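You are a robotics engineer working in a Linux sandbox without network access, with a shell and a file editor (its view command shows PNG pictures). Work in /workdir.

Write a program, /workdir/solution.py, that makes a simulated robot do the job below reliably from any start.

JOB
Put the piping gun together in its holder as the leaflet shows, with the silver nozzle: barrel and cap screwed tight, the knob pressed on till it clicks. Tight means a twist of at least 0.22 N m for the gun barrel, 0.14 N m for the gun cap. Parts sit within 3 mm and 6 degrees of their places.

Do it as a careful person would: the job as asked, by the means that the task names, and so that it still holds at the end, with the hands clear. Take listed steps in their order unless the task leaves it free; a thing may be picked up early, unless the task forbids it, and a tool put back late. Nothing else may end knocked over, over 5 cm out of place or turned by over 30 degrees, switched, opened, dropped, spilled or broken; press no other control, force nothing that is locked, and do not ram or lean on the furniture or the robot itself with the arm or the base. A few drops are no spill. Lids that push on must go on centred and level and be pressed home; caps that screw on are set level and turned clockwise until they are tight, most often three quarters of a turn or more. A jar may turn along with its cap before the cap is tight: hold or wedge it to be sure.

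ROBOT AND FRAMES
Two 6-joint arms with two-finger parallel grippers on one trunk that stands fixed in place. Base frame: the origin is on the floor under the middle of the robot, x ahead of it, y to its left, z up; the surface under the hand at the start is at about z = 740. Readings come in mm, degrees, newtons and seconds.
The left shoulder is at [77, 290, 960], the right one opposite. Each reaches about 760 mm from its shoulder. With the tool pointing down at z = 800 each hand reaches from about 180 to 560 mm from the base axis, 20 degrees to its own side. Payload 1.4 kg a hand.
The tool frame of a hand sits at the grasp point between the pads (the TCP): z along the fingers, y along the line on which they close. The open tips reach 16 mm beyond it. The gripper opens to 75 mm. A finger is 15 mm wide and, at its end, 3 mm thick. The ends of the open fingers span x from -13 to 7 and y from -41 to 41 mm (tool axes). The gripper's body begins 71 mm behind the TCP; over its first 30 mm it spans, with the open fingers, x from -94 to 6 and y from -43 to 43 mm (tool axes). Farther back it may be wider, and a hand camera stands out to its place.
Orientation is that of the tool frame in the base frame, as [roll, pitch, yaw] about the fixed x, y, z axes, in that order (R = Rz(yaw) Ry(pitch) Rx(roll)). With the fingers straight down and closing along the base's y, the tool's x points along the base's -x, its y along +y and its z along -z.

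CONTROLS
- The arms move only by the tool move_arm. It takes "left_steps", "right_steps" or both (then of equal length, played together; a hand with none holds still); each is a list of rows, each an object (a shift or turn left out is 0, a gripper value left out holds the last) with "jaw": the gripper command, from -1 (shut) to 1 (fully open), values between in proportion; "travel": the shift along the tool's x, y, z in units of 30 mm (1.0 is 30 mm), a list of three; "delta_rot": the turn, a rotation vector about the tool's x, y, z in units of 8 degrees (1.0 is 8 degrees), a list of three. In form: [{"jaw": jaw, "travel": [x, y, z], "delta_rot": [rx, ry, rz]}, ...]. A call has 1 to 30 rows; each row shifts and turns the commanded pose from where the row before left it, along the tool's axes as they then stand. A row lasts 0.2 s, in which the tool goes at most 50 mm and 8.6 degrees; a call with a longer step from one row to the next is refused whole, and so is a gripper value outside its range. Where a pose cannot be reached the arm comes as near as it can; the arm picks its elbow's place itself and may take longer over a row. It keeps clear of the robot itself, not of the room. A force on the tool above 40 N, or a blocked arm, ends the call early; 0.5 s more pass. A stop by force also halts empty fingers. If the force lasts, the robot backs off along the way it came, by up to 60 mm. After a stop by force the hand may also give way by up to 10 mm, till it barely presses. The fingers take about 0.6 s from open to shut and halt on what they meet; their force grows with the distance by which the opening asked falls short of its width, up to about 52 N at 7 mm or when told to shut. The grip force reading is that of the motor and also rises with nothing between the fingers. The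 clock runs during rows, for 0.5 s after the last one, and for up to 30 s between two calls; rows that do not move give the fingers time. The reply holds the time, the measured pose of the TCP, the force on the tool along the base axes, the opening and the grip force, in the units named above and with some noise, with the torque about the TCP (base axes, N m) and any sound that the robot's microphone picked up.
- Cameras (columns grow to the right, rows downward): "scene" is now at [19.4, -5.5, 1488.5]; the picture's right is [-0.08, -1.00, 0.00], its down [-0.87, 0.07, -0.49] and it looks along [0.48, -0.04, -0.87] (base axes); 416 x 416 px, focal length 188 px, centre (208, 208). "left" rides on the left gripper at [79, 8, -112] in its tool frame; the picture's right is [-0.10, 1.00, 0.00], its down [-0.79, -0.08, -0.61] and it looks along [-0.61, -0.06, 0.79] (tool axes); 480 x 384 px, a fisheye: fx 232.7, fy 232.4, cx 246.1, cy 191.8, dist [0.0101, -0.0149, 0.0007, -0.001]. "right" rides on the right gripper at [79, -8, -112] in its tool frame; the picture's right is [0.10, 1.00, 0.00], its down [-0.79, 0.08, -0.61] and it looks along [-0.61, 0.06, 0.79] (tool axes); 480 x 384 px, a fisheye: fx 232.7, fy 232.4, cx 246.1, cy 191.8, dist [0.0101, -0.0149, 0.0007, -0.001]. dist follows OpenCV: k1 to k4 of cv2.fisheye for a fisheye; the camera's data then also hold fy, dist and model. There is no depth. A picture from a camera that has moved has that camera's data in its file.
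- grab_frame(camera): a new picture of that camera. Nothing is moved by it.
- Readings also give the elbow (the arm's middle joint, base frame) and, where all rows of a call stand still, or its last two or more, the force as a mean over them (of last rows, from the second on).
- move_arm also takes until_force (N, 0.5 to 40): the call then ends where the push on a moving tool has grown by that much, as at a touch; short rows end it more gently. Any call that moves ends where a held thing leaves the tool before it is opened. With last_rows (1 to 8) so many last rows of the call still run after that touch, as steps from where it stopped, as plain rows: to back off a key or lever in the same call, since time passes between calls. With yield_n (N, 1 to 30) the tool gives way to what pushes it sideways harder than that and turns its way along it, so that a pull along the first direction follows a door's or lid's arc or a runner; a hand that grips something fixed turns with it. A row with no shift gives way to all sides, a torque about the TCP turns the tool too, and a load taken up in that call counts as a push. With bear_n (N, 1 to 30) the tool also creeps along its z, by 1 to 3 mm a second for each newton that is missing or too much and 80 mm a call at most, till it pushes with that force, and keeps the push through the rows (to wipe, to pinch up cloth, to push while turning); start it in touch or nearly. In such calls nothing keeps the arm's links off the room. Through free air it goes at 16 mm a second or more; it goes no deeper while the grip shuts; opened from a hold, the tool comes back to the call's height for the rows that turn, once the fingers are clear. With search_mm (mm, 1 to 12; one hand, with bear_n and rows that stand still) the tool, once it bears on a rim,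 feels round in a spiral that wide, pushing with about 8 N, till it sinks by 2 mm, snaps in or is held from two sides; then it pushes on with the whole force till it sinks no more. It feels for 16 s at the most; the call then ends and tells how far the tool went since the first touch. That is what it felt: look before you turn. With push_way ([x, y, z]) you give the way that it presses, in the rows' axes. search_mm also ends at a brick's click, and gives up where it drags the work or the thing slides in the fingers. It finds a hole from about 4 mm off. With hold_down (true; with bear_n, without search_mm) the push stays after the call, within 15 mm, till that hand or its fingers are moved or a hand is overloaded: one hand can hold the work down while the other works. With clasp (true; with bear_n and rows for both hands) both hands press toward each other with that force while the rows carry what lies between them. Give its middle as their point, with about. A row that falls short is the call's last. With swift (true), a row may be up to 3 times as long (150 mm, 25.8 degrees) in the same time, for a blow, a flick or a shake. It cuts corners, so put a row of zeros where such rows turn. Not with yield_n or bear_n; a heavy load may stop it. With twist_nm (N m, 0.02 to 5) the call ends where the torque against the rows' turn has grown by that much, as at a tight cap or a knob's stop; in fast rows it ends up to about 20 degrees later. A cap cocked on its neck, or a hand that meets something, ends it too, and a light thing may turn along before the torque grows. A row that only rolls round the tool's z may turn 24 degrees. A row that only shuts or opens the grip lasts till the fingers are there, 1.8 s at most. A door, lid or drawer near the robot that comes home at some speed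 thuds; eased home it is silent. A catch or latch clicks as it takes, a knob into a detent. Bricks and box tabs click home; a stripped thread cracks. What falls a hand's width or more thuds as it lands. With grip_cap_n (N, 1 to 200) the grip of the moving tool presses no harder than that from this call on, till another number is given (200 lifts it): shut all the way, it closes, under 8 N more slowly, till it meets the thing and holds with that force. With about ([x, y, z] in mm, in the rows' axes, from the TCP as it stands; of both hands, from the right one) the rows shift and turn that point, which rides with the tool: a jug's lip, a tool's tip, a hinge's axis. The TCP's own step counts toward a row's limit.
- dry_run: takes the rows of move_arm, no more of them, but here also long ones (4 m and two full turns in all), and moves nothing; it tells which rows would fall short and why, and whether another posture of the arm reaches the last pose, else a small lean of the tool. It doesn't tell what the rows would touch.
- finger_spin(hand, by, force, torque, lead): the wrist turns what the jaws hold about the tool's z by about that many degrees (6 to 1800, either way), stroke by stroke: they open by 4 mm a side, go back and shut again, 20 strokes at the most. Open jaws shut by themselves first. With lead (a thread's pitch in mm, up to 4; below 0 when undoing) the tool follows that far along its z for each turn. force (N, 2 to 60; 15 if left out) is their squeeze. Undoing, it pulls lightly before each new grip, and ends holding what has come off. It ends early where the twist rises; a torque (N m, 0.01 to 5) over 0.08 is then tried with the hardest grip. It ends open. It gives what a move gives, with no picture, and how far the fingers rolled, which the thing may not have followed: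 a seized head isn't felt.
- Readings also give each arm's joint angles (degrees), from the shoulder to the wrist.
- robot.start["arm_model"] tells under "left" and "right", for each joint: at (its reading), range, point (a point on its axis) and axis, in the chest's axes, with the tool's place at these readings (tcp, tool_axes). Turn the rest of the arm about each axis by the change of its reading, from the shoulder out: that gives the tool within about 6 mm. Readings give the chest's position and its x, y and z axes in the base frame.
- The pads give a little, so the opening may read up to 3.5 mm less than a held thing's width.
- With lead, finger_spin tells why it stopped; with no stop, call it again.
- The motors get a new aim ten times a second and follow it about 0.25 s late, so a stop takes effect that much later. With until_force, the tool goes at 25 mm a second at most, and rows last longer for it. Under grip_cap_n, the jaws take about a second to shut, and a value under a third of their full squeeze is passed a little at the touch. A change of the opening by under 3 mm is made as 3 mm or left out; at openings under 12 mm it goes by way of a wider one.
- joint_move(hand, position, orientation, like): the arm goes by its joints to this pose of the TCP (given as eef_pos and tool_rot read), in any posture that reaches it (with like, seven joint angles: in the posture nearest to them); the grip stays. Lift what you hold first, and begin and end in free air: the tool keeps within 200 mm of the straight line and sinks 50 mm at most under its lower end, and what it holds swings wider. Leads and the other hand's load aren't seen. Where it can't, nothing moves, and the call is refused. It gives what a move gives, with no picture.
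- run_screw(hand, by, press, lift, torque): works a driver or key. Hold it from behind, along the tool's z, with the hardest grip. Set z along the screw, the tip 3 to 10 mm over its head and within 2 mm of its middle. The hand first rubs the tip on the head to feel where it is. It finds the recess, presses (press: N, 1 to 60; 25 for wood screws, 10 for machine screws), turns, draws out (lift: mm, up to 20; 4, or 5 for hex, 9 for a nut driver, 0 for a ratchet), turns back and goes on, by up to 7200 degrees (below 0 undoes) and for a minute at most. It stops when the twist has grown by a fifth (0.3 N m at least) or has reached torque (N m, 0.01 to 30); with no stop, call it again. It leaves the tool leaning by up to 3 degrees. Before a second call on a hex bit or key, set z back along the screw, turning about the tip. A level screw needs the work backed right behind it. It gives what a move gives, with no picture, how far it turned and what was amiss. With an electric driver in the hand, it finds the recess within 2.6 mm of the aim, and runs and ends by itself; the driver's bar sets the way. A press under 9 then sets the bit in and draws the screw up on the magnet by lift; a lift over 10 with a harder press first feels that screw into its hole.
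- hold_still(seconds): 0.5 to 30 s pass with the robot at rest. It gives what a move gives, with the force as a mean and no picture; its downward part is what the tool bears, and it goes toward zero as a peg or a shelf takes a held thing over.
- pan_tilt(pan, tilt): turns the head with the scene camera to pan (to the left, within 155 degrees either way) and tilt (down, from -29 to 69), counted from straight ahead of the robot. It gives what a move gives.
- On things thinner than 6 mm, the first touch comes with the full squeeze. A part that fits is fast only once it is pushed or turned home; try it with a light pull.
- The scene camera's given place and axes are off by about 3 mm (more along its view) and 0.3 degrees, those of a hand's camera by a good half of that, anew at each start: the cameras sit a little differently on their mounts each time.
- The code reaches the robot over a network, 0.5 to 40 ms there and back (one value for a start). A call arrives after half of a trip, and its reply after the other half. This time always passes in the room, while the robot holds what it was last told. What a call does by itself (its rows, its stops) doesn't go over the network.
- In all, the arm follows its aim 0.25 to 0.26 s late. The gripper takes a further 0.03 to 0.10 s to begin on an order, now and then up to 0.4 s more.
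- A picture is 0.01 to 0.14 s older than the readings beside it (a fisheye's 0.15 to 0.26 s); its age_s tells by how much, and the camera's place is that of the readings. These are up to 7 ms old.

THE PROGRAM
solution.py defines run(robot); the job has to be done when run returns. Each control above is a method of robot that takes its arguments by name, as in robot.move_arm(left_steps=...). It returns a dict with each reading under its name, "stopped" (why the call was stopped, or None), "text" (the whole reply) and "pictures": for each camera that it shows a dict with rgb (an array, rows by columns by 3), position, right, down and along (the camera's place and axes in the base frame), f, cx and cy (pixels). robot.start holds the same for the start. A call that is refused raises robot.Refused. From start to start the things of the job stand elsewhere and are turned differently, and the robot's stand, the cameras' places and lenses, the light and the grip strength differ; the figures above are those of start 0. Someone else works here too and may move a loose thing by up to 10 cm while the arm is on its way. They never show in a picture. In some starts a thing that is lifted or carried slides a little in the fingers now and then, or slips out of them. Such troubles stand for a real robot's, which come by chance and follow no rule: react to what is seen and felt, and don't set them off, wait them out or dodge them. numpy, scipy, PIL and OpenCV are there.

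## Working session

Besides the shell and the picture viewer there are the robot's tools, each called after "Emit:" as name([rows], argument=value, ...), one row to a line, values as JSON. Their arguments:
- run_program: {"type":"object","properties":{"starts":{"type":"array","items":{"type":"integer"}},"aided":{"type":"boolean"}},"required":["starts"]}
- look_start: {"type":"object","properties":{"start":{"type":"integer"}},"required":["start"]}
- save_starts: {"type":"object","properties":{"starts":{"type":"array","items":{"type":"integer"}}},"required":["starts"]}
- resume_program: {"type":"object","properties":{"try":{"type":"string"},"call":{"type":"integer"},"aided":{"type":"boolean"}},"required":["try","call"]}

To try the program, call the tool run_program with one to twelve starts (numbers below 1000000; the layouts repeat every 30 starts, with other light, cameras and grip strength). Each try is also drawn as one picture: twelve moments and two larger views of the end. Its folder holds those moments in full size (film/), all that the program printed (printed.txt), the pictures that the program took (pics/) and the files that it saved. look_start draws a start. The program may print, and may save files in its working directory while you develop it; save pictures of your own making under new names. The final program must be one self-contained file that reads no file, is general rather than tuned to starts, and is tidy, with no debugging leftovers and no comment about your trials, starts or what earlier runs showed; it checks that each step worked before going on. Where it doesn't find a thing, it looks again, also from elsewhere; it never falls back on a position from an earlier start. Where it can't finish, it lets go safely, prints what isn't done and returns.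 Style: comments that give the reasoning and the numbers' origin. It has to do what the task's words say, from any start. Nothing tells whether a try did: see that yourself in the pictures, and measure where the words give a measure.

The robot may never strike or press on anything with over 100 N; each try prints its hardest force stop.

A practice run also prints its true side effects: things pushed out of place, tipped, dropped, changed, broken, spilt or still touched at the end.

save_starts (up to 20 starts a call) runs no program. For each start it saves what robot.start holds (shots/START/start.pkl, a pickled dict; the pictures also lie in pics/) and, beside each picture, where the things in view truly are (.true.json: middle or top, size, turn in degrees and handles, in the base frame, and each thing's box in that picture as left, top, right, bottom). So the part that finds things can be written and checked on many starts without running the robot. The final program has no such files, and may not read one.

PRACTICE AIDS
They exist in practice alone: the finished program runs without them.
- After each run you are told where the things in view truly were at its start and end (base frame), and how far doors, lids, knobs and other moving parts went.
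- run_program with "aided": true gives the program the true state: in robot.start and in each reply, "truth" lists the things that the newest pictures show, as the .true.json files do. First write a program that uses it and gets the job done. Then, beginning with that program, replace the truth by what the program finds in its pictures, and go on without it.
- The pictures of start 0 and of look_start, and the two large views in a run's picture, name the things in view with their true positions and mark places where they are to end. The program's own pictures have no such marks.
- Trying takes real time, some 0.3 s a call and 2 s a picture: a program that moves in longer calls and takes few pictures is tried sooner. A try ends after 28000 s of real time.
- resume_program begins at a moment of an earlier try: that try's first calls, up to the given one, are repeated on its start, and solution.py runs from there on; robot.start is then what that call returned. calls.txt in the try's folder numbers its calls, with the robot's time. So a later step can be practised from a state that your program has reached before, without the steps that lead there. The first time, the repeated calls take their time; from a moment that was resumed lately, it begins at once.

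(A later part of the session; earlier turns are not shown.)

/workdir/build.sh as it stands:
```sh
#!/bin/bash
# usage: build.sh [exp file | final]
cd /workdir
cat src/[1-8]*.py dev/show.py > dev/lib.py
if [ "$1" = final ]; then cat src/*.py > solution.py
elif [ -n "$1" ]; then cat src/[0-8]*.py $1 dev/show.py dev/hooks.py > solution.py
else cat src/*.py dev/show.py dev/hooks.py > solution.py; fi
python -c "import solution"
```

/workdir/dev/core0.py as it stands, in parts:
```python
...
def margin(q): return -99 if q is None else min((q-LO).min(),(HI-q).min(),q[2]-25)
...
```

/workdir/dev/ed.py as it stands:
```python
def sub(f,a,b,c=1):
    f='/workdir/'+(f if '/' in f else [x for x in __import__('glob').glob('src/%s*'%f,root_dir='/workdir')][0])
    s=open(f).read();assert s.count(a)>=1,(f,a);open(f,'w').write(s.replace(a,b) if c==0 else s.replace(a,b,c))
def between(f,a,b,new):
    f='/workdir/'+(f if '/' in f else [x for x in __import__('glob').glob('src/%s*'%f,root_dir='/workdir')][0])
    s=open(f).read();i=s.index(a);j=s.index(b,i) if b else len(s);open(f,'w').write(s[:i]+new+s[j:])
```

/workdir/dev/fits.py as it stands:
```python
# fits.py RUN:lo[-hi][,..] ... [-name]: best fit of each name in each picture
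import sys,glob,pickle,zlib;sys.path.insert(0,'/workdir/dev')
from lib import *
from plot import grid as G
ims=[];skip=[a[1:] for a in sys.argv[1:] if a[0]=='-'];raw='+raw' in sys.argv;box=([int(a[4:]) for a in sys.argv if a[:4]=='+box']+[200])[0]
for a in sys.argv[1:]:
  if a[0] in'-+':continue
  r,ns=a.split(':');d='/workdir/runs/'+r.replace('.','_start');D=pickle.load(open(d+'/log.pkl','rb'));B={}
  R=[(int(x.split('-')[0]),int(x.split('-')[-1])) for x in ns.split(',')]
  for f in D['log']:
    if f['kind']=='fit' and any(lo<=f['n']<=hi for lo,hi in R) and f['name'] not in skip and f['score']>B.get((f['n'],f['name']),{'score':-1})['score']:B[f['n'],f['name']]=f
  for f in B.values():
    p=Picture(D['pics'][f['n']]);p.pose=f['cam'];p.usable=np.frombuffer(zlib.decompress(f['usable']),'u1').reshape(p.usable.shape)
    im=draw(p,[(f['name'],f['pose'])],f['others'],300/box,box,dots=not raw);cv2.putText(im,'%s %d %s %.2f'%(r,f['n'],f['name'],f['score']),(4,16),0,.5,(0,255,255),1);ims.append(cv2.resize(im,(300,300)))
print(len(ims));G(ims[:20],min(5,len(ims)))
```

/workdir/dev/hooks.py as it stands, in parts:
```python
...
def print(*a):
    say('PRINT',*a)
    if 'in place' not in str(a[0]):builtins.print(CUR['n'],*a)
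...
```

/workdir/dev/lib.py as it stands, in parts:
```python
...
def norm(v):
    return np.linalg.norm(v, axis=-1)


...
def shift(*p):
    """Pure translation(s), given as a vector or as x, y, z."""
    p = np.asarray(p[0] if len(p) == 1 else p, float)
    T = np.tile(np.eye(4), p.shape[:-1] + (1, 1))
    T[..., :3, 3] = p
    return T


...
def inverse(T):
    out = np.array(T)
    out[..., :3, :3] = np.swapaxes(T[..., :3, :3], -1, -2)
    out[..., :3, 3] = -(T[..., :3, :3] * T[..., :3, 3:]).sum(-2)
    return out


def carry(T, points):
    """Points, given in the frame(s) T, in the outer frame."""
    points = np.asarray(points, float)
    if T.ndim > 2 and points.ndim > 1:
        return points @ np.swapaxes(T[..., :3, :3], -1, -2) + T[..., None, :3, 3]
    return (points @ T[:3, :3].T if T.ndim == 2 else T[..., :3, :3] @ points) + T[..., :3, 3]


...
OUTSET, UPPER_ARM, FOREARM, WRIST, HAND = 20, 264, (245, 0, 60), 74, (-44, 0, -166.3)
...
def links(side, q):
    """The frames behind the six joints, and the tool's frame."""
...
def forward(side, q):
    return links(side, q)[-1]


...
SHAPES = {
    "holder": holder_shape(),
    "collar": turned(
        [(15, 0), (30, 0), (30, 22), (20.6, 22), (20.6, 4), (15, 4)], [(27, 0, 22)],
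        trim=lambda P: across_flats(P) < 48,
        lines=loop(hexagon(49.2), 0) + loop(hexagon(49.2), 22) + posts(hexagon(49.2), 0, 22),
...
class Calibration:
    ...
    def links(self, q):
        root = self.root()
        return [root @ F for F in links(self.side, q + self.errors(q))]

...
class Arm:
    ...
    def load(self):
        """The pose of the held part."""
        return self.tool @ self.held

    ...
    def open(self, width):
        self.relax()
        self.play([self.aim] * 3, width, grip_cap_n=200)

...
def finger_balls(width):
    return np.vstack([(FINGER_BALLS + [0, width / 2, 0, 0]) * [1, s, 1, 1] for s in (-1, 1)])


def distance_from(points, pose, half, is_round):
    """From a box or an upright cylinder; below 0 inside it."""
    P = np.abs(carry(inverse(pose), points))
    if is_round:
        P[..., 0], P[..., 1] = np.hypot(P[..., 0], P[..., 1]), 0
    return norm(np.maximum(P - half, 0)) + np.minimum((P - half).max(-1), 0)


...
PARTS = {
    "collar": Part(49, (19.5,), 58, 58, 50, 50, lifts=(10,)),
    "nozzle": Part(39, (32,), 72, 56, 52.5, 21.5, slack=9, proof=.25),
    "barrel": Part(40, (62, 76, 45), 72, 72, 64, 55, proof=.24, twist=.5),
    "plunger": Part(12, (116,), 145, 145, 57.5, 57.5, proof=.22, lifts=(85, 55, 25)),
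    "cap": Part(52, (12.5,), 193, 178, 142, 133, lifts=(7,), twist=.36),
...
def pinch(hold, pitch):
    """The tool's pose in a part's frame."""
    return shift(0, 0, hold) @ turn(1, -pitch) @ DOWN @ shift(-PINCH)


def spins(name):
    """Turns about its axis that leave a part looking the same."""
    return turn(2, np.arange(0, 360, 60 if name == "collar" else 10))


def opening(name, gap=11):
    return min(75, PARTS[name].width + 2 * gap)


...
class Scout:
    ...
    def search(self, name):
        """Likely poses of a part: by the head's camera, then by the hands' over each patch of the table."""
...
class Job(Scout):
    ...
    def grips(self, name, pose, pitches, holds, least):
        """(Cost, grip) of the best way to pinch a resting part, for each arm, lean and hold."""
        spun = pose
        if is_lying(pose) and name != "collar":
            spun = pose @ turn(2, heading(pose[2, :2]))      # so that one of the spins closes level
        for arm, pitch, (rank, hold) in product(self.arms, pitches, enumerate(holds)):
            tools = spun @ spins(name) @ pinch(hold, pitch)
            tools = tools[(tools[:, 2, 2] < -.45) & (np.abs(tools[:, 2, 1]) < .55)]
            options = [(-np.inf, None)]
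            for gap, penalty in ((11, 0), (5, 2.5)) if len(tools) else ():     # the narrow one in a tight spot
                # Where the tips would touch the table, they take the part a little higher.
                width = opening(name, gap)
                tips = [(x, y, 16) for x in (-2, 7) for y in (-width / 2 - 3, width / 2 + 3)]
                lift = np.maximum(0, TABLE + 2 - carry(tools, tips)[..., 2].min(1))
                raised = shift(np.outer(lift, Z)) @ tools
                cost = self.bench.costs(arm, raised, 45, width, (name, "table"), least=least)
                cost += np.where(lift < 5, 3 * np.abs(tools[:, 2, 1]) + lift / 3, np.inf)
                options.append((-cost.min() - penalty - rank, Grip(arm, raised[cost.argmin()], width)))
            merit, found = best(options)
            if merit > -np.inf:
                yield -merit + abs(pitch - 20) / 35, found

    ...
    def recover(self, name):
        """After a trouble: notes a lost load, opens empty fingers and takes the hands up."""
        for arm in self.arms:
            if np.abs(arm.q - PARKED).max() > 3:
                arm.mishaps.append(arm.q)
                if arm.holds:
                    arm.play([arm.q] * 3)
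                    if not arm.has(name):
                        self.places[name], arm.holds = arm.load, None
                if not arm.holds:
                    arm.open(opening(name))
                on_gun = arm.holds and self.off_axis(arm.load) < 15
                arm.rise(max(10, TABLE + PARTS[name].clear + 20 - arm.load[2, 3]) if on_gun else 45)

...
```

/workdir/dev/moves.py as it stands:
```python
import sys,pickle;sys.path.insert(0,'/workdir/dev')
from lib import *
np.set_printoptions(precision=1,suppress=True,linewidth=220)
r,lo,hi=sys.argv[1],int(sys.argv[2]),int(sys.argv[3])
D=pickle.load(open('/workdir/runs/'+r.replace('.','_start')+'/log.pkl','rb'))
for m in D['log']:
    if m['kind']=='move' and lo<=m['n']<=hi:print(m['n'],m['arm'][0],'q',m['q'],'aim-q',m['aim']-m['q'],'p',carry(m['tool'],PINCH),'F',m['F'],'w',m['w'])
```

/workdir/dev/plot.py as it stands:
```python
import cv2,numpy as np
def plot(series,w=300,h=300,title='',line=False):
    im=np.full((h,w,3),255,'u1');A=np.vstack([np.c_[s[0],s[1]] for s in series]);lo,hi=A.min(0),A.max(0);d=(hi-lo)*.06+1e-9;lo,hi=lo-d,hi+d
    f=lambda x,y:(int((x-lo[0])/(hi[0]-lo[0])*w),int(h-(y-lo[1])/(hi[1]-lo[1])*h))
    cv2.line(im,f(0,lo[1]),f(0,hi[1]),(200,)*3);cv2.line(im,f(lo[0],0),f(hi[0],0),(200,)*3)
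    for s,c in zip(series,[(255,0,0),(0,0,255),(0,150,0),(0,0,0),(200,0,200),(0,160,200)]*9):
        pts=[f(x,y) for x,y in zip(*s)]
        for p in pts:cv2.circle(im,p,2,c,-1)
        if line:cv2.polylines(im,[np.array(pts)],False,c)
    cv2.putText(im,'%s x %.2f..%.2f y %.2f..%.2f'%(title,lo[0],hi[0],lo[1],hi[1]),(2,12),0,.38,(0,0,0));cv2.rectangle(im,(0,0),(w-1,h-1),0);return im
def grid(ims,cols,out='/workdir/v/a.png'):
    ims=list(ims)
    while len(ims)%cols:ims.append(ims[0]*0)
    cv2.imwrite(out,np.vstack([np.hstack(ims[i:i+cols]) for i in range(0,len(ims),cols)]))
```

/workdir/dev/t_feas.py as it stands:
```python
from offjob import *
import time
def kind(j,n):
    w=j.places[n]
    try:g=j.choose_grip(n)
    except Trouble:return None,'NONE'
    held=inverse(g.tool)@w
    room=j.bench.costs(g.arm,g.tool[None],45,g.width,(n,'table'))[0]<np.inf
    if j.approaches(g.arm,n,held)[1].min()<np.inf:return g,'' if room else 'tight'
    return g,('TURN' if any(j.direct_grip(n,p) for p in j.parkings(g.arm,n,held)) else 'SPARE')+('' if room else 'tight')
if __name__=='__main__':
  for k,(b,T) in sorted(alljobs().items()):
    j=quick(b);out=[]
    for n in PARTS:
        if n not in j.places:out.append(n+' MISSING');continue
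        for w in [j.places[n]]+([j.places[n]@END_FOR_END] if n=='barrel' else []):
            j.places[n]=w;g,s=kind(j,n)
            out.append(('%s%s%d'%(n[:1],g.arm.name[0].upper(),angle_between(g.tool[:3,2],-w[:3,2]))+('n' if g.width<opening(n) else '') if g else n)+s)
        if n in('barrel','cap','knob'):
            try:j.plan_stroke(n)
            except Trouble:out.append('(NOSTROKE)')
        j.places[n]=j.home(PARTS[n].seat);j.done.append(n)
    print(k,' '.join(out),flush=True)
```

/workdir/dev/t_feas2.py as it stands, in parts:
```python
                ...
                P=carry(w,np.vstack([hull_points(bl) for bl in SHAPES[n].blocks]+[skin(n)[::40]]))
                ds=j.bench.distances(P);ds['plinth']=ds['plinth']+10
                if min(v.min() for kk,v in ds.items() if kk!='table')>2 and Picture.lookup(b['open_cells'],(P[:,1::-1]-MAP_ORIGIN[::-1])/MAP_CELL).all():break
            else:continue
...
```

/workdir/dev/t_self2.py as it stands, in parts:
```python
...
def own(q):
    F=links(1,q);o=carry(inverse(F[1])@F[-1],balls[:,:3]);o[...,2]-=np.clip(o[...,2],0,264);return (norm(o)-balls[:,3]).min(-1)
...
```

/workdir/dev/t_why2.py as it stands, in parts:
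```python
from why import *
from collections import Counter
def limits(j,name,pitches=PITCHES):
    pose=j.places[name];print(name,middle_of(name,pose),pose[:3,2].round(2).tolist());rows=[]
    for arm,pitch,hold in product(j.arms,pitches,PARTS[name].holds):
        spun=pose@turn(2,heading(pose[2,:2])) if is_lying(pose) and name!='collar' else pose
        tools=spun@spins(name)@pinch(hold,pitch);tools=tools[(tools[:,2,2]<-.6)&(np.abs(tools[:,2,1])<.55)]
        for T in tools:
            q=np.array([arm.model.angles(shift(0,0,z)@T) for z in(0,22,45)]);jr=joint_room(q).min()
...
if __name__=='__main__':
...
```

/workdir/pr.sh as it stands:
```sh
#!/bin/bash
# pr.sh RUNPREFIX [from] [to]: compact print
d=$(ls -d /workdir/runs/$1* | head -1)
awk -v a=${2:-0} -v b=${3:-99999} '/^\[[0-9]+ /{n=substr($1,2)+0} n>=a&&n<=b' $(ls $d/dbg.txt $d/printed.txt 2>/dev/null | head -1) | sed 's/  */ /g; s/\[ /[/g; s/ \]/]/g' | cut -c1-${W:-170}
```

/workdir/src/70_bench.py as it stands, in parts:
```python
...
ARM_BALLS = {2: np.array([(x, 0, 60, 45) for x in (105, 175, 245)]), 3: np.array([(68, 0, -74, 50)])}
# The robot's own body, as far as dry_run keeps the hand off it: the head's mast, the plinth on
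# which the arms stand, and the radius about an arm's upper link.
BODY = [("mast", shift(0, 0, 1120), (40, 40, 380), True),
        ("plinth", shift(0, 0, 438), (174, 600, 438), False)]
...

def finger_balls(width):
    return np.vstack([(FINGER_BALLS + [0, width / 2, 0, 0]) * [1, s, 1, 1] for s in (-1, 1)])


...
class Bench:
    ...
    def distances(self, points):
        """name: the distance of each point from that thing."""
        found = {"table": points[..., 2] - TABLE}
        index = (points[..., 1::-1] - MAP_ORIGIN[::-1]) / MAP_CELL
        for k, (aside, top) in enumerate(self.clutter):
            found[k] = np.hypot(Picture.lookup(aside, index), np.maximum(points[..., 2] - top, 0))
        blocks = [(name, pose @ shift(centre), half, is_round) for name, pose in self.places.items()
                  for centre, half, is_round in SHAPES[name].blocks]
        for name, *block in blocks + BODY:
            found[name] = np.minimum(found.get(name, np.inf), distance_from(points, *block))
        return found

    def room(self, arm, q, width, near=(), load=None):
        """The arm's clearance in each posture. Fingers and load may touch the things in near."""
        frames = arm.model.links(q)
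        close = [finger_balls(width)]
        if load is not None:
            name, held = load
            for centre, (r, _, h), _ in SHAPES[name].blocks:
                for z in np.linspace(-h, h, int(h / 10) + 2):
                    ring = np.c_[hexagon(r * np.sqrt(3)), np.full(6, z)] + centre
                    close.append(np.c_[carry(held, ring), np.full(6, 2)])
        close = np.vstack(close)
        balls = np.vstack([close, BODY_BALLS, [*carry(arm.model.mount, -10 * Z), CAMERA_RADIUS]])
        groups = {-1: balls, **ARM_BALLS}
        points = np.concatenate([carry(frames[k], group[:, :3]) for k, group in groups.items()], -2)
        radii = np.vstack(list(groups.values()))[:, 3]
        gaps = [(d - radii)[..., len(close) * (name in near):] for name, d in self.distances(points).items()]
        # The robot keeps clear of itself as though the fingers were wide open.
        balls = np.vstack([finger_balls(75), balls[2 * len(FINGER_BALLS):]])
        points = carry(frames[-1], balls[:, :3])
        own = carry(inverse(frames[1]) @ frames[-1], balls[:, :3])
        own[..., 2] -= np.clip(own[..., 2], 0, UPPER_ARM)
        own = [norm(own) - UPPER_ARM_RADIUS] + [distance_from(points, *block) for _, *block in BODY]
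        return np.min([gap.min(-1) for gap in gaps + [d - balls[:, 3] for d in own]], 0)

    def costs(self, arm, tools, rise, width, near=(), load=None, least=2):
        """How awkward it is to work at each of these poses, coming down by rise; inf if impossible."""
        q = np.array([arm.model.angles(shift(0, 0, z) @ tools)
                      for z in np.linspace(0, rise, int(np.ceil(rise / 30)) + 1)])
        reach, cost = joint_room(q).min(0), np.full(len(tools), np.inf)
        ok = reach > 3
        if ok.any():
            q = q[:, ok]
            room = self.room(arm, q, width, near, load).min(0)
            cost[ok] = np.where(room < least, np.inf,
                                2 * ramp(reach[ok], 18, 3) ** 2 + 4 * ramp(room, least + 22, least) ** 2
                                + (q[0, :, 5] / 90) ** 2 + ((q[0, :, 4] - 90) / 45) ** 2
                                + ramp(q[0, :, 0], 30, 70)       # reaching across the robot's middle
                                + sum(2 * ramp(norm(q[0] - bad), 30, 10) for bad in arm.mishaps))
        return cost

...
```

```bash
cd /workdir/dev && cat > t_self4.py <<'E'
from t_self2 import *
from scipy.optimize import least_squares
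import itertools
pairs=[];oks=[]
for r in('022','026'):
  for Q,t in pickle.load(open('/workdir/runs/%s_start0/dry.pkl'%r,'rb')):
    m=re.search(r'\(row (\d+): ([^;]*)',t)
    if not m:oks+=list(Q[-3:]);continue
    k=int(m[1])
    if 'body' in m[2] and k>1 and own(Q[k][None])[0]>58 and forward(1,Q[k])[0,3]>100:pairs.append((Q[k-1],Q[k]))
pairs=np.array(pairs);oks=np.array(oks);print(pairs.shape,oks.shape)
To=forward(1,np.vstack([pairs[:,0],oks]));Tb=forward(1,pairs[:,1])
def D(T,S,X0,Z0):
    S=np.vstack([S,S*[1,-1,1,1]]);P=carry(T,S[:,:3]);a,b=P[...,0]-X0,P[...,2]-Z0
    return (np.hypot(np.maximum(a,0),np.maximum(b,0))+np.minimum(np.maximum(a,b),0)-S[:,3])
def res(x,X0):
    S=x[1:].reshape(-1,4);return np.r_[np.minimum(D(To,S,X0,x[0]).min(1)-.5,0),np.maximum(D(Tb,S,X0,x[0]).min(1)+.5,0),(x-x0)*.01]
rng=np.random.default_rng(0);R=[]
for it in range(14):
    x0=np.r_[860,(np.array([(0,38,8,16),(-10,42,-25,24),(-25,45,-55,30),(-65,30,-75,36),(-44,0,-130,60),(80,5,-118,38),(40,0,-130,30)],float)+rng.normal(0,6,(7,4))).ravel()]
    s=least_squares(res,x0,args=(150,),loss='soft_l1',max_nfev=60);R.append((s.cost,s.x))
    r=res(s.x,150)[:-len(x0)];print(round(s.cost),(np.abs(r)>1).sum(),(np.abs(r)>3).sum(),np.abs(r).max().round(1),flush=True)
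R.sort(key=lambda x:x[0])
for c,x in R[:3]:
    S=x[1:].reshape(-1,4);print(c,x[0]);print(np.c_[S,np.bincount(D(Tb,S,150,x[0]).argmin(1)%7,minlength=7)])
pickle.dump(R,open('/tmp/self4.pkl','wb'))
E
timeout 550 python t_self4.py
```

```text
2773 587
(518, 2, 6) (1599, 6)
2539 272 151 73.5
2513 280 157 72.1
2497 268 150 74.5
2493 274 157 71.9
2500 263 156 73.1
2508 280 159 79.4
2530 275 161 73.2
2659 280 182 71.9
2495 268 152 76.4
2527 274 167 73.0
2504 264 159 77.2
2530 280 159 72.9
2536 275 164 73.2
2628 274 175 73.0
2492.6931114210256 848.3265356095303
[[  -0.3   35.3    1.7   21.5  101. ]
 [ -13.9   32.   -43.4   43.9  154. ]
 [ -46.9   36.6  -51.8   39.4   51. ]
 [ -88.1   47.9  -62.1   24.7  116. ]
 [ -34.8    6.  -131.8   51.9    4. ]
 [  91.3    0.  -120.9   20.8   92. ]
 [  26.5    2.3 -133.5   30.7    0. ]]
2495.3736449272214 848.1285509425396
[[  -0.3   34.9    1.2   21.9  102. ]
 [ -29.4   39.8  -24.5   26.1   32. ]
 [ -13.9   30.4  -48.5   46.   146. ]
 [ -85.8   49.3  -59.3   24.7  138. ]
 [ -38.2    0.  -121.3   58.4   10. ]
 [  91.7    0.  -120.7   20.4   90. ]
 [  35.6   -0.8 -131.2   22.9    0. ]]
2497.3659178844146 848.1290695233237
[[   2.8   35.8   13.6   12.7   47. ]
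 [  -1.9   36.9   -9.8   24.6   65. ]
 [ -18.8   27.4  -47.4   50.1  171. ]
 [ -87.    50.2  -58.6   23.6  130. ]
 [ -35.    -4.4  -94.3   66.6   15. ]
 [  94.1   -0.  -120.1   18.7   90. ]
 [  41.    -3.8 -132.1   23.5    0. ]]
```

```bash
cd /workdir/dev && cat > t_self5.py <<'E'
exec(open('t_self4.py').read().split('rng=np')[0])
R=pickle.load(open('/tmp/self4.pkl','rb'));x=R[0][1];S=x[1:].reshape(-1,4)
a,b=D(To,S,150,x[0]),D(Tb,S,150,x[0]);S2=np.vstack([S,S*[1,-1,1,1]])
def pts(T,d):return carry(T,S2[:,:3])[np.arange(len(T)),d.argmin(1)]
pa,pb=pts(To,a),pts(Tb,b);sa=a.min(1)<-3;sb=b.min(1)>3
print(sa.sum(),sb.sum())
G([plot([(pa[sa,0],pa[sa,2]),(pb[~sb,0],pb[~sb,2]),(pb[sb,0],pb[sb,2])],600,500),plot([(pa[sa,1],a.min(1)[sa]),(pb[:,1],b.min(1))],600,500)],2)
T=pickle.load(open('/workdir/runs/026_start0/dry.pkl','rb'))
import collections
print(collections.Counter(re.sub(r'[-\d.]+','N',t)[:260] for Q,t in T).most_common(6))
E
python t_self5.py; cat plot.py | head -30
```

```text
2773 587
(518, 2, 6) (1599, 6)
92 47
[('every row is in reach', 265), ("left hand would fall short: row N (row N: the arm would meet the robot's body; short by N mm and N degrees; no clear posture reaches the last pose from here; it does with the tool turned by [N, N, N] degrees about the base axes)", 29), ("left hand would fall short: row N, N (row N: the arm would meet the robot's body; short by N mm and N degrees; no clear posture reaches the last pose from here; it does with the tool turned by [N, N, N] degrees about the base axes)", 27), ("left hand would fall short: row N, N, N, N, N, N, N, N, N, N, N (row N: the arm would meet the robot's body; short by N mm and N degrees; no clear posture reaches the last pose from here)", 27), ("left hand would fall short: row N, N, N, N, N, N (row N: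 the arm would meet the robot's body; short by N mm and N degrees; no clear posture reaches the last pose from here)", 26), ("left hand would fall short: row N, N, N, N, N, N, N (row N: the arm would meet the robot's body; short by N mm and N degrees; no clear posture reaches the last pose from here)", 24)]
import cv2,numpy as np
def plot(series,w=300,h=300,title='',line=False):
    im=np.full((h,w,3),255,'u1');A=np.vstack([np.c_[s[0],s[1]] for s in series]);lo,hi=A.min(0),A.max(0);d=(hi-lo)*.06+1e-9;lo,hi=lo-d,hi+d
    f=lambda x,y:(int((x-lo[0])/(hi[0]-lo[0])*w),int(h-(y-lo[1])/(hi[1]-lo[1])*h))
    cv2.line(im,f(0,lo[1]),f(0,hi[1]),(200,)*3);cv2.line(im,f(lo[0],0),f(hi[0],0),(200,)*3)
    for s,c in zip(series,[(255,0,0),(0,0,255),(0,150,0),(0,0,0),(200,0,200),(0,160,200)]*9):
        pts=[f(x,y) for x,y in zip(*s)]
        for p in pts:cv2.circle(im,p,2,c,-1)
        if line:cv2.polylines(im,[np.array(pts)],False,c)
    cv2.putText(im,'%s x %.2f..%.2f y %.2f..%.2f'%(title,lo[0],hi[0],lo[1],hi[1]),(2,12),0,.38,(0,0,0));cv2.rectangle(im,(0,0),(w-1,h-1),0);return im
def grid(ims,cols,out='/workdir/v/a.png'):
    ims=list(ims)
    while len(ims)%cols:ims.append(ims[0]*0)
    cv2.imwrite(out,np.vstack([np.hstack(ims[i:i+cols]) for i in range(0,len(ims),cols)]))
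```

View /workdir/v/a.png

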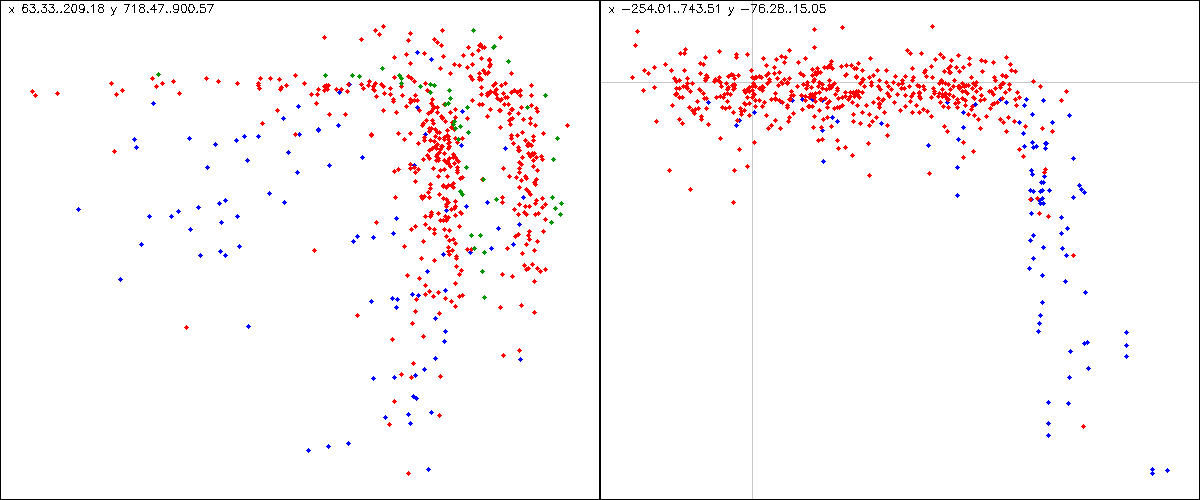

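```bash
cd /workdir/dev && cat > t_self6.py <<'E'
exec(open('t_self4.py').read().split('rng=np')[0])
def D(T,S,X0,Z0,Y0):
    S=np.vstack([S,S*[1,-1,1,1]]);P=np.abs(carry(T,S[:,:3]))-(X0,Y0,Z0)
    return norm(np.maximum(P,0))+np.minimum(P.max(-1),0)-S[:,3]
def res(x,X0):
    S=x[2:].reshape(-1,4);return np.r_[np.minimum(D(To,S,X0,*x[:2]).min(1)-.3,0),np.maximum(D(Tb,S,X0,*x[:2]).min(1)+.3,0),(x-x0)*.01]
if __name__=='__main__':
  rng=np.random.default_rng(0);R=[]
  for it in range(16):
    x0=np.r_[850,440,(np.array([(0,38,8,16),(-5,40,-15,20),(-25,45,-55,30),(-85,45,-60,25),(-44,0,-130,50),(88,5,-118,22),(-50,40,-45,25)],float)+rng.normal(0,6,(7,4))).ravel()]
    s=least_squares(res,x0,args=(150,),loss='soft_l1',max_nfev=80);R.append((s.cost,s.x))
    r=res(s.x,150)[:-len(x0)];print(round(s.cost),(np.abs(r)>1).sum(),(np.abs(r)>3).sum(),np.abs(r).max().round(1),flush=True)
  R.sort(key=lambda x:x[0])
  for c,x in R[:3]:
    S=x[2:].reshape(-1,4);print(c,x[:2]);print(np.c_[S,np.bincount(D(Tb,S,150,*x[:2]).argmin(1)%7,minlength=7)])
  pickle.dump(R,open('/tmp/self4.pkl','wb'))
E
timeout 550 python t_self6.py
```

```text
2773 587
(518, 2, 6) (1599, 6)
420 151 59 20.5
510 191 71 20.6
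516 189 74 20.7
430 160 58 20.6
461 158 66 21.3
516 175 74 21.2
429 150 61 20.4
452 169 65 20.3
474 169 72 20.4
409 150 58 20.2
444 165 65 20.5
490 161 73 21.2
431 153 60 20.4
427 154 56 20.4
505 182 72 20.5
466 172 69 20.1
408.7024515088625 [849.2 420.9]
[[  -2.7   36.8    4.5   21.7   96. ]
 [ -16.1   29.   -37.5   44.3   79. ]
 [  -6.5   43.8  -54.    33.2   96. ]
 [ -88.7   53.1  -58.2   20.4   95. ]
 [ -48.     7.3  -88.8   59.3   16. ]
 [  87.    -0.  -122.4   24.6   89. ]
 [ -56.1   41.9  -56.9   35.1   47. ]]
419.59045644059586 [850.2 420.3]
[[   0.1   36.6    6.6   19.1   82. ]
 [ -14.4   29.2  -26.    39.2   67. ]
 [  -7.4   42.8  -52.    34.2  118. ]
 [ -88.5   52.5  -59.7   20.9  104. ]
 [ -37.6    0.5 -102.9   63.4   10. ]
 [  86.5    0.  -123.3   24.6   89. ]
 [ -55.1   46.9  -52.1   29.9   48. ]]
426.72613853616747 [848.8 420.2]
[[   2.    37.1   12.7   14.5   58. ]
 [ -10.5   31.   -16.8   34.7   77. ]
 [  -7.1   42.8  -50.7   34.2  123. ]
 [ -86.4   50.5  -59.5   23.5  107. ]
 [ -48.1    4.4  -96.    56.3   11. ]
 [  87.    -0.  -122.2   24.9   89. ]
 [ -46.7   37.1  -52.9   40.1   53. ]]
```

```bash
cd /workdir/dev && cat > t_self7.py <<'E'
exec(open('t_self4.py').read().split('rng=np')[0])
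def D(T,S,X0,Z0,Y0,Z1):
    S=np.vstack([S,S*[1,-1,1,1]]);P=np.abs(carry(T,S[:,:3])-(0,0,(Z0+Z1)/2))-(X0,Y0,(Z0-Z1)/2)
    return norm(np.maximum(P,0))+np.minimum(P.max(-1),0)-S[:,3]
def res(x,X0):
    S=x[3:].reshape(-1,4);return np.r_[np.minimum(D(To,S,X0,*x[:3]).min(1)-.3,0),np.maximum(D(Tb,S,X0,*x[:3]).min(1)+.3,0),(x-x0)*.01]
if __name__=='__main__':
  rng=np.random.default_rng(0);R=[]
  for it in range(16):
    x0=np.r_[850,420,rng.uniform(760,830),(np.array([(0,38,8,16),(-5,40,-15,20),(-5,45,-55,30),(-85,45,-60,25),(-44,0,-130,50),(88,5,-118,22),(-50,40,-45,25)],float)+rng.normal(0,6,(7,4))).ravel()]
    s=least_squares(res,x0,args=(150,),loss='soft_l1',max_nfev=80);R.append((s.cost,s.x))
    r=res(s.x,150)[:-len(x0)];print(round(s.cost),(np.abs(r)>1).sum(),(np.abs(r)>3).sum(),np.abs(r).max().round(1),s.x[:3],flush=True)
  R.sort(key=lambda x:x[0])
  for c,x in R[:3]:
    S=x[3:].reshape(-1,4);print(c,x[:3]);print(np.c_[S,np.bincount(D(Tb,S,150,*x[:3]).argmin(1)%7,minlength=7)])
  pickle.dump(R,open('/tmp/self4.pkl','wb'))
E
timeout 550 python t_self7.py; cd ..; python dev/fits.py 031.149:63,80 +raw
```

```text
2773 587
(518, 2, 6) (1599, 6)
228 114 29 11.0 [847.7 424.4 800.8]
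254 127 34 9.0 [845.9 425.7 802.1]
225 113 27 9.7 [847.3 423.9 801.7]
237 111 32 10.4 [848.9 426.3 801.2]
209 106 24 10.9 [847.8 422.4 801.8]
299 147 45 9.4 [847.1 422.5 803.6]
282 132 38 10.6 [849.  426.  800.8]
269 124 36 12.4 [847.6 424.3 804.3]
239 113 32 8.9 [848.7 424.8 800.5]
284 142 42 8.5 [846.9 422.9 800.6]
228 119 31 8.8 [848.7 424.5 800.3]
214 104 28 8.5 [847.7 423.  800.3]
236 111 31 11.6 [849.1 426.7 801.3]
209 106 23 11.1 [847.4 422.3 801.5]
288 140 44 10.3 [849.2 422.4 803.4]
261 124 38 10.0 [850.3 423.  802.5]
208.9968349216374 [847.8 422.4 801.8]
[[   0.2   38.1    7.7   20.4   93. ]
 [ -14.8   30.1  -32.8   41.9   72. ]
 [  -3.    47.5  -53.1   28.7   99. ]
 [ -83.    51.1  -60.4   26.2  109. ]
 [ -43.2   -0.5  -98.6   60.3   15. ]
 [  87.7    0.  -121.3   24.8   90. ]
 [ -47.4   36.6  -55.2   41.2   40. ]]
209.22509092445785 [847.4 422.3 801.5]
[[   0.    38.2    7.8   20.5   93. ]
 [ -15.    29.6  -33.    42.5   74. ]
 [  -3.5   46.9  -52.8   29.4   98. ]
 [ -83.2   51.3  -60.    26.1  109. ]
 [ -44.2    0.1  -96.8   60.8   15. ]
 [  87.9    0.  -121.1   24.8   90. ]
 [ -47.2   35.5  -55.8   42.4   39. ]]
214.42320047800104 [847.7 423.  800.3]
[[   1.9   38.4   10.1   18.1   83. ]
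 [ -12.    31.9  -26.    37.8   71. ]
 [  -4.6   46.3  -53.1   30.4  106. ]
 [ -83.7   51.7  -59.9   25.4  108. ]
 [ -44.5   -0.2 -107.9   56.4   15. ]
 [  87.9    0.  -121.3   24.6   90. ]
 [ -46.2   34.   -55.3   43.4   45. ]]
2
```

View /workdir/v/a.png

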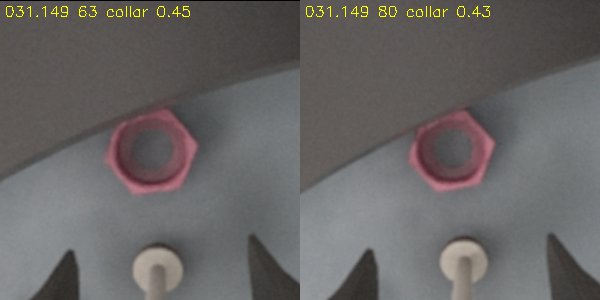

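```bash
cd /workdir/dev && cat > t_self8.py <<'E'
from t_self2 import *
S=np.array([(0,38,8,21),(-15,30,-33,42),(-3,47,-53,29),(-83,51,-60,26),(-47,36,-55,42),(-44,0,-98,60),(88,0,-121,25),(-44,0,-165,55)],float);S=np.vstack([S,S*[1,-1,1,1]])
def f(q):
    F=links(1,q);P=carry(F[-1],S[:,:3]);o=carry(inverse(F[1])@F[-1],S[:,:3]);o[...,2]-=np.clip(o[...,2],0,264)
    pl=distance_from(P,shift(0,0,825),(150,425,24),False)-S[:,3];ms=distance_from(P,shift(0,0,1120),(40,40,380),True)-S[:,3]
    return np.c_[pl.min(1),(norm(o)-S[:,3]).min(1),ms.min(1)],np.c_[pl.argmin(1),(norm(o)-S[:,3]).argmin(1),ms.argmin(1)]%8
a,ia=f(ok);b,ib=f(bad)
s=(b[:,0]>5);print(s.sum());i=np.argsort(-b[:,1]*s)[:28];print(np.c_[b,ib,bad][i])
print('ok own',np.percentile(a[:,1],[0,.3,1,2,5]),'ok plinth',np.percentile(a[:,0],[0,.3,1,2,5]),'ok mast',np.percentile(a[:,2],[0,.3,1,2,5]))
q=np.array([[-35.52,28.36,135.93,46.37,64.38,32.36],[50.49,31.95,115.59,31.67,58.75,-79.83]]);print(f(q))
E
python t_self8.py
```

```text
2773 587
50
[[ 97.6 226.8 -51.3   6.    7.    5.   84.2 -11.  134.6 -14.9  42.7 -12. ]
 [  5.  220.2 198.8   6.    7.    6.   66.1  60.3  56.5  66.4 120.5  96.2]
 [  6.8 139.  145.    6.    7.    6.   43.   14.8 146.1  28.  134.7 102.6]
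 [ 89.2 136.1 -55.8   0.    2.    3.   86.2  -9.2 124.   63.9  53.7  45.2]
 [  5.1 125.9 325.    6.    6.    6.  -43.6  13.2 149.    6.2  95.1  23.5]
 [  7.4 113.9 172.2   6.    7.    6.   22.    4.1 155.8  13.9 118.3  77.1]
 [  8.  104.5 287.3   6.    7.    6.  -21.1  10.3 169.  -33.5 112.8  29.7]
 [ 17.9  50.1 226.3   6.    6.    2.   13.7 -14.  160.5  16.3  88.8  -3.8]
 [ 59.8  47.4 184.8   6.    6.    6.   29.3 -34.3 154.3  30.9 104.8  24.9]
 [ 36.2  44.5 262.4   0.    6.    6.  -24.8 -24.1 146.7  38.7  97.8  21.8]
 [ 19.2  44.   89.9   3.    6.    4.   52.3  15.1 131.6  79.6  73.6  12.4]
 [ 16.6  43.4 305.2   1.    6.    6.  -51.5 -34.4 160.4  23.2  80.6 -15.3]
 [ 31.2  40.7 278.7   6.    6.    6.  -27.  -35.  161.8  19.8  90.   -0. ]
 [ 21.8  40.4  92.5   0.    2.    0.   40.7 -26.3 145.3  63.4  65.3  19.5]
 [ 48.3  39.4 263.6   3.    2.    7.   -0.4 -18.  147.2  76.7 137.  -22.8]
 [ 31.6  39.3 296.3   1.    6.    6.  -36.3 -31.8 158.7  21.4  86.7  -5.2]
 [ 43.   38.3 255.6   1.    6.    6.   -9.1  -6.1 143.9  39.   90.6  11. ]
 [ 52.9  37.5 241.7   0.    6.    6.   -2.1 -15.9 140.7  48.3 101.5  15.9]
 [ 44.   37.3 255.1   0.    6.    6.  -44.6 -27.5 143.7  51.3  64.9  12.7]
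 [ 40.5  36.5 185.9   0.    6.    6.   16.2 -27.4 139.9  78.5 121.8  44. ]
 [  8.1  35.1 146.9   0.    2.    6.   16.8 -26.7 146.5  60.6  92.4  46.6]
 [ 62.8  34.7 250.    0.    6.    6.   -9.9 -19.8 142.7  44.   86.6  10.4]
 [  7.9  33.7 102.9   4.    3.    0.   23.9   0.  147.2  68.2  53.8  79.2]
 [ 36.8  33.  203.3   4.    1.    0.  -12.1  13.9 133.   82.9  69.6   8.6]
 [ 12.8  32.2 279.4   4.    6.    0.  -33.4  11.8 136.7  74.9 100.  -13.4]
 [ 45.4  32.  116.8   0.    1.    6.   48.  -22.9 135.7  76.   92.4  53. ]
 [ 56.4  32.  238.8   6.    6.    2.   11.9 -29.3 154.4  26.6  86.4  -6.6]
 [ 77.5  31.5 191.7   0.    6.    7.   33.3 -32.8 139.7  55.4 112.4  20.8]]
ok own [18.2 26.4 34.3 38.7 55.1] ok plinth [-13.3  -6.2  -3.6  -2.   -0.4] ok mast [-50.8 -29.3  11.1  34.4  71. ]
(array([[  1.3, 104.2, 292.1],
       [  7.7, 232.5, 111.5]]), array([[2, 6, 0],
       [3, 7, 3]]))
```

```bash
cd /workdir && PYTHONPATH=dev python - <<'E'
from ed import *
between('70',"# The robot's own body, as far","\n\ndef finger_balls",'''# The robot's own body: the head's mast, and the slab on which the arms stand.
MAST, SLAB = (shift(0, 0, 1120), (40, 40, 380), True), (shift(0, 0, 825), (150, 425, 25), False)
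UPPER_ARM_RADIUS = 44
# The hand as dry_run keeps it off the slab and the upper arm: as though wide open, and 4 mm to spare.
GUARD = np.array([(x, s * y, z, r) for s in (-1, 1) for x, y, z, r in (
    (0, 38, 8, 24), (-15, 30, -33, 45), (-3, 47, -53, 33), (-83, 51, -60, 33), (-47, 36, -55, 45),
    (-44, 0, -98, 63), (-44, 0, -165, 55), (88, 0, -121, 30))], float)
''')
sub('70',"for name, *block in blocks + BODY:",'for name, *block in blocks + [("robot", *MAST), ("robot", *SLAB)]:')
between('70',"        # The robot keeps clear of itself as though","\n    def costs",'''        # The robot keeps clear of itself by its own readings, which want only a quarter of the margin.
        frames = links(arm.side, q)
        own = carry(inverse(frames[1]) @ frames[-1], GUARD[:, :3])
        own[..., 2] -= np.clip(own[..., 2], 0, UPPER_ARM)
        own = np.minimum(norm(own) - UPPER_ARM_RADIUS, distance_from(carry(frames[-1], GUARD[:, :3]), *SLAB))
        return np.min([gap.min(-1) for gap in gaps + [4 * (own - GUARD[:, 3])]], 0)
''')
E
grep -n "between\|def sub" -A8 dev/ed.py | head -30; sed -n 14,28p src/70_bench.py; ./build.sh; cd dev; python t_why2.py 031.149:63 collar | grep pitch; sed -i "s/ds=j.bench.distances(P);ds\['plinth'\]=ds\['plinth'\]+10/ds=j.bench.distances(P);ds['robot']=P[:,0]-140/; s/if kk!='table')>2 and Picture.lookup(b\['open_cells'\],(P\[:,1::-1\]-MAP_ORIGIN\[::-1\])\/MAP_CELL).all()/if kk!='table')>(8 if mode=='move' else 2) and Picture.lookup(b['open_cells'],((P+(40*(P[:,:1]<220))*X)[:,1::-1]-MAP_ORIGIN[::-1])\/MAP_CELL).all()/" t_feas2.py; grep -n "ds\[" -A1 t_feas2.py | head -4; (time python t_feas.py > /tmp/feas.txt) 2>&1 | grep real; grep -c . /tmp/feas.txt; grep 'NONE\|SPARE\|tight\|NOSTROKE\|MISS' /tmp/feas.txt
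```

```text
1:def sub(f,a,b,c=1):
2-    f='/workdir/'+(f if '/' in f else [x for x in __import__('glob').glob('src/%s*'%f,root_dir='/workdir')][0])
3-    s=open(f).read();assert s.count(a)>=1,(f,a);open(f,'w').write(s.replace(a,b) if c==0 else s.replace(a,b,c))
4:def between(f,a,b,new):
5-    f='/workdir/'+(f if '/' in f else [x for x in __import__('glob').glob('src/%s*'%f,root_dir='/workdir')][0])
6-    s=open(f).read();i=s.index(a);j=s.index(b,i) if b else len(s);open(f,'w').write(s[:i]+new+s[j:])
CAMERA_RADIUS = 24
# The forearm, and the motor that juts out from the wrist, by the link whose frame they are in.
ARM_BALLS = {2: np.array([(x, 0, 60, 45) for x in (105, 175, 245)]), 3: np.array([(68, 0, -74, 50)])}
# The robot's own body: the head's mast, and the slab on which the arms stand.
MAST, SLAB = (shift(0, 0, 1120), (40, 40, 380), True), (shift(0, 0, 825), (150, 425, 25), False)
UPPER_ARM_RADIUS = 44
# The hand as dry_run keeps it off the slab and the upper arm: as though wide open, and 4 mm to spare.
GUARD = np.array([(x, s * y, z, r) for s in (-1, 1) for x, y, z, r in (
    (0, 38, 8, 24), (-15, 30, -33, 45), (-3, 47, -53, 33), (-83, 51, -60, 33), (-47, 36, -55, 45),
    (-44, 0, -98, 63), (-44, 0, -165, 55), (88, 0, -121, 30))], float)


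def finger_balls(width):
    return np.vstack([(FINGER_BALLS + [0, width / 2, 0, 0]) * [1, s, 1, 1] for s in (-1, 1)])

left pitch -15 joint room 29 room -10 [ 23.  18. 146.  25.  81.  38.]
left pitch -30 joint room 40 room -15 [ 17.  32. 135.  35.  75.  29.]
left pitch -45 joint room 32 room -25 [ 13.  47. 123.  48.  70.  22.]
left pitch 0 joint room 19 room -54 [ 32.   5. 156.  16.  91.  48.]
19:                ds=j.bench.distances(P);ds['robot']=P[:,0]-140
20-                if min(v.min() for kk,v in ds.items() if kk!='table')>(8 if mode=='move' else 2) and Picture.lookup(b['open_cells'],((P+(40*(P[:,:1]<220))*X)[:,1::-1]-MAP_ORIGIN[::-1])/MAP_CELL).all():break
--
25:                print(k,n,s,middle_of(n,w).round(),w[:3,2].round(1),[(x,round(ds[x])) for x in near],flush=True)
real	1m15.255s
30
```

```bash
cd /workdir/dev && (timeout 560 python t_feas2.py 1 move 3 > /tmp/f2a.txt 2>&1 &) ; cd ..; W=190 ./pr.sh 031_start126 455 505 | grep -v 'fit holder\|< add\|PRINT\|SNAP\|around' | head -34; python dev/moves.py 031.126 470 482
```

```text
[455 634] < put_on TROUBLE test drop of the plunger
[455 634] > recover plunger
[459 639] > add plunger
[459 639] > find plunger
[459 639] > survey
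[462 644] > inspect plunger
[465 650] recognise plunger [237.9 -158.9 751.3] tilt 95 head -173 truth [224.0, -163.0, 750.0] yaw 131.0 tilt 97
[468 656] recognise plunger [223.3 -160.9 751.1] tilt 95 head -170 truth [224.0, -163.0, 750.0] yaw 131.0 tilt 97
[471 660] recognise plunger [221.7 -161.7 751.3] tilt 95 head -172 truth [224.0, -163.0, 750.0] yaw 131.0 tilt 97
[471 660] < inspect True
[471 660] > pick plunger
[474 665] fit plunger 0.73 d [0.71 -0.52 -0.24 0.38 -0.1 0.03] mid [221.9 -161.1 750.3] tilt 94.8 [224.0, -163.0, 750.0] yaw 131.0 tilt 97
[477 668] fit plunger 0.72 d [0.29 -1. -1.7 -0.01 0.14 -0.01] mid [227.6 -160.2 749.6] tilt 94.9 [224.0, -163.0, 750.0] yaw 131.0 tilt 97
[480 672] < pick TROUBLE the fingers have not got the plunger
[480 672] > recover plunger
[483 676] > add plunger
[483 676] > find plunger
[483 676] > survey
[486 680] > inspect plunger
[489 689] recognise plunger [224. -159.6 751.4] tilt 95 head -172 truth [226.0, -162.0, 750.0] yaw 130.0 tilt 97
[492 696] recognise plunger [224. -159.1 751.1] tilt 95 head -173 truth [226.0, -162.0, 750.0] yaw 130.0 tilt 97
[492 696] < inspect True
[492 696] > pick plunger
[495 702] fit plunger 0.78 d [0.31 -1.25 -0.78 -0.09 0.18 -0.01] mid [222.8 -160.3 750.1] tilt 94.9 [226.0, -162.0, 750.0] yaw 130.0 tilt 97
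[498 704] fit plunger 0.78 d [0.97 -1.01 -0.31 0.03 0.02 0.] mid [223.1 -159.8 748.7] tilt 94.9 [226.0, -162.0, 750.0] yaw 130.0 tilt 97
[500 707] < pick TROUBLE the fingers have not got the plunger
[500 707] > recover plunger
[503 711] > add plunger
[503 711] > find plunger
[503 711] > survey
472 r q [ 28.5  27.2 114.4  50.1  87.4  23. ] aim-q [-0.2 -0.2  1.5 -1.5 -0.3  0.9] p [ 266.7 -154.6  804. ] F [0.1, -0.1, 1.0] w 33.7
475 r q [ 28.4  31.1 115.9  44.3  87.4  23.2] aim-q [-0.   0.1  1.4 -1.4 -0.3  0.8] p [ 268.4 -154.3  776.5] F [-0.5, 0.7, 1.7] w 33.7
478 r q [ 28.4  34.8 116.3  40.1  87.4  23.2] aim-q [-0.1  0.2  1.4 -1.5 -0.3  0.7] p [ 270.1 -153.5  754.6] F [1.1, -0.1, 1.1] w 33.7
479 r q [ 28.4  34.9 116.6  39.9  87.4  23.2] aim-q [-0.1  0.3  1.3 -1.5 -0.3  0.7] p [ 268.9 -154.2  753.5] F [-0.3, 0.3, 0.3] w 33.7
480 r q [ 28.3  34.8 117.   39.5  87.2  23.4] aim-q [ 0.   0.3  1.  -1.2 -0.   0.5] p [ 268.  -154.5  752.8] F [-0.2, 0.5, 0.7] w 32.5
481 r q [ 28.3  34.7 116.5  39.9  87.2  23.4] aim-q [ 0.   0.1  0.4 -0.3  0.   0. ] p [ 269.8 -153.6  754.3] F [-0.5, 0.0, -0.4] w 32.5
482 r q [ 28.3  34.7 116.5  39.9  87.2  23.4] aim-q [ 0.   0.1  0.4 -0.3  0.   0. ] p [ 269.8 -153.6  754.4] F [0.3, -0.8, 0.9] w 34.4
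```

```bash
cd /workdir && PYTHONPATH=dev python - <<'E'
from ed import *
sub('80','''def spins(name):''','''def can_shut(name, tool):
    """Whether fingers with this pose in a part's frame shut past its wider pieces: the plunger's head."""
    balls = finger_balls(PARTS[name].width)
    return all((distance_from(carry(tool, balls[:, :3]), shift(centre), half, True) > balls[:, 3] + 4).all()
               for centre, half, _ in SHAPES[name].blocks if 2 * half[0] > PARTS[name].width + 10)


def spins(name):''')
sub('80','''            tools = spun @ spins(name) @ pinch(hold, pitch)
''','''            if not can_shut(name, pinch(hold, pitch)):
                continue
            tools = spun @ spins(name) @ pinch(hold, pitch)
''')
sub('80','lifts=(85, 55, 25)','lifts=(85, 55, 35)')
sub('80','''                    arm.open(opening(name))
                on_gun''','''                    arm.open(max(opening(name), arm.width + 12))
                on_gun''')
E
W=190 ./pr.sh 031_start145 67 135 | grep -v 'fit holder\|< add\|PRINT\|SNAP\|around' | sed 's/ d \[[^]]*\]//' | head -50; python dev/moves.py 031.145 126 134
```

```text
[67 131] < put_on TROUBLE test drop of the collar
[67 131] > recover collar
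[71 136] > add collar
[71 136] > find collar
[71 136] > survey
[74 143] > inspect collar
[78 155] recognise collar [544.7 -49.4 750.3] tilt 180 head 145 truth [546.0, -52.0, 752.0] yaw -69.0 tilt 180
[83 171] recognise collar [543.9 -51.5 751.3] tilt 180 head 65 truth [546.0, -52.0, 752.0] yaw -69.0 tilt 180
[83 171] < inspect True
[83 171] > pick collar
[86 174] fit collar 0.62 mid [544.1 -51.9 751.2] tilt 179.5 [546.0, -52.0, 752.0] yaw -69.0 tilt 180
[89 177] fit collar 0.55 mid [544.7 -51.7 750.9] tilt 179.1 [546.0, -52.0, 752.0] yaw -69.0 tilt 180
[95 184] fit collar 0.61 mid [535. -56.2 789.] tilt 178.3 [542.0, -54.0, 788.0] yaw -69.0 tilt 179
[95 184] fit collar 0.60 mid [535. -56.2 789.] tilt 178.3 [542.0, -54.0, 788.0] yaw -69.0 tilt 179
[95 184] load collar moved [3.2 -0.4 -6.3 -0.1 1.5 -0.2] SLID
[95 184] > put_on right
[95 184] > put_down right
[98 190] fit collar 0.57 mid [361.9 -233.9 811.7] tilt 102.4 [363.0, -233.0, 805.0] yaw -30.0 tilt 103
[98 190] fit collar 0.57 mid [362. -234. 811.6] tilt 102.3 [363.0, -233.0, 805.0] yaw -30.0 tilt 103
[98 190] load collar moved [0.2 -0.2 -0.4 0.1 -0. 0.] 
[101 193] sink collar right gap 9.67 away -0.05 side -1.59 pitch 32 Fz 3.10
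[101 193] > let_go right
[104 197] < put_on TROUBLE the collar has to be taken anew
[104 197] > recover collar
[107 200] > add collar
[107 200] > find collar
[107 200] > survey
[110 207] > inspect collar
[113 213] recognise collar [373.2 -239.4 765.2] tilt 90 head -118 truth [375.0, -239.0, 765.0] yaw -29.0 tilt 90
[116 218] recognise collar [373.6 -237.8 764.3] tilt 90 head 63 truth [375.0, -239.0, 765.0] yaw -29.0 tilt 90
[119 223] recognise collar [374.5 -238.4 763.3] tilt 90 head -119 truth [375.0, -239.0, 765.0] yaw -29.0 tilt 90
[122 230] recognise collar [372.5 -238.7 764.5] tilt 90 head 61 truth [375.0, -239.0, 765.0] yaw -29.0 tilt 90
[122 230] < inspect False
[122 230] > inspect collar
[126 238] recognise collar None truth [375.0, -239.0, 765.0] yaw -29.0 tilt 90
[129 241] recognise collar None truth [375.0, -239.0, 765.0] yaw -29.0 tilt 90
[129 241] < inspect False
[129 241] > inspect collar
[130 243] !! move_arm stopped in row 5 (left hand): the force on the tool passed its limit at 44 N (the readings are from after the stop); the commanded pose is now the measured one {'stops 
[130 243] < inspect TROUBLE stopped in row 5 (left hand): the force on the tool passed its limit at 44 N (the readings are from after the stop); the commanded pose is now the measured one
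[130 243] < find TROUBLE stopped in row 5 (left hand): the force on the tool passed its limit at 44 N (the readings are from after the stop); the commanded pose is now the measured one
[130 243] > recover collar
[131 244] !! move_arm None {'stops so far': '1, the hardest at 44 N'}
[132 246] !! move_arm None {'stops so far': '1, the hardest at 44 N'}
[133 247] !! move_arm None {'stops so far': '1, the hardest at 44 N'}
[133 247] > add collar
[133 247] > find collar
[133 247] > survey
[134 248] !! joint_move None {'stops so far': '1, the hardest at 44 N'}
[135 251] !! move_arm None {'stops so far': '1, the hardest at 44 N'}
127 l q [-43.5  44.2  76.7  22.4 108.1  17.7] aim-q [ 1.8 -1.1  0.5  2.6 -2.6  1.8] p [429.1 711.7 848.6] F [-0.7, 6.8, -0.9] w 75.0
130 l q [-43.6  42.3  80.8  17.4 108.1  16.4] aim-q [-0.1 -0.   0.   0.   0.  -0.1] p [427.8 713.1 850.8] F [6.8, 4.9, -1.6] w 74.9
131 l q [-43.6  42.4  80.8  17.5 108.2  16.4] aim-q [-0.  -0.1  0.  -0.  -0.1  0. ] p [427.5 713.  850.1] F [3.3, 1.5, -1.7] w 74.9
132 l q [-43.6  42.4  80.8  17.7 108.3  16.4] aim-q [-0.  -0.1  0.  -0.3 -0.3  0. ] p [426.5 712.7 849.8] F [2.4, 1.9, -1.2] w 70.7
133 l q [-44.1  42.2  75.8  25.9 106.4  17.4] aim-q [ 0.5 -2.7 -0.6  0.4  2.  -0.9] p [424.6 708.5 865.4] F [0.0, 0.0, -2.8] w 70.9
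```

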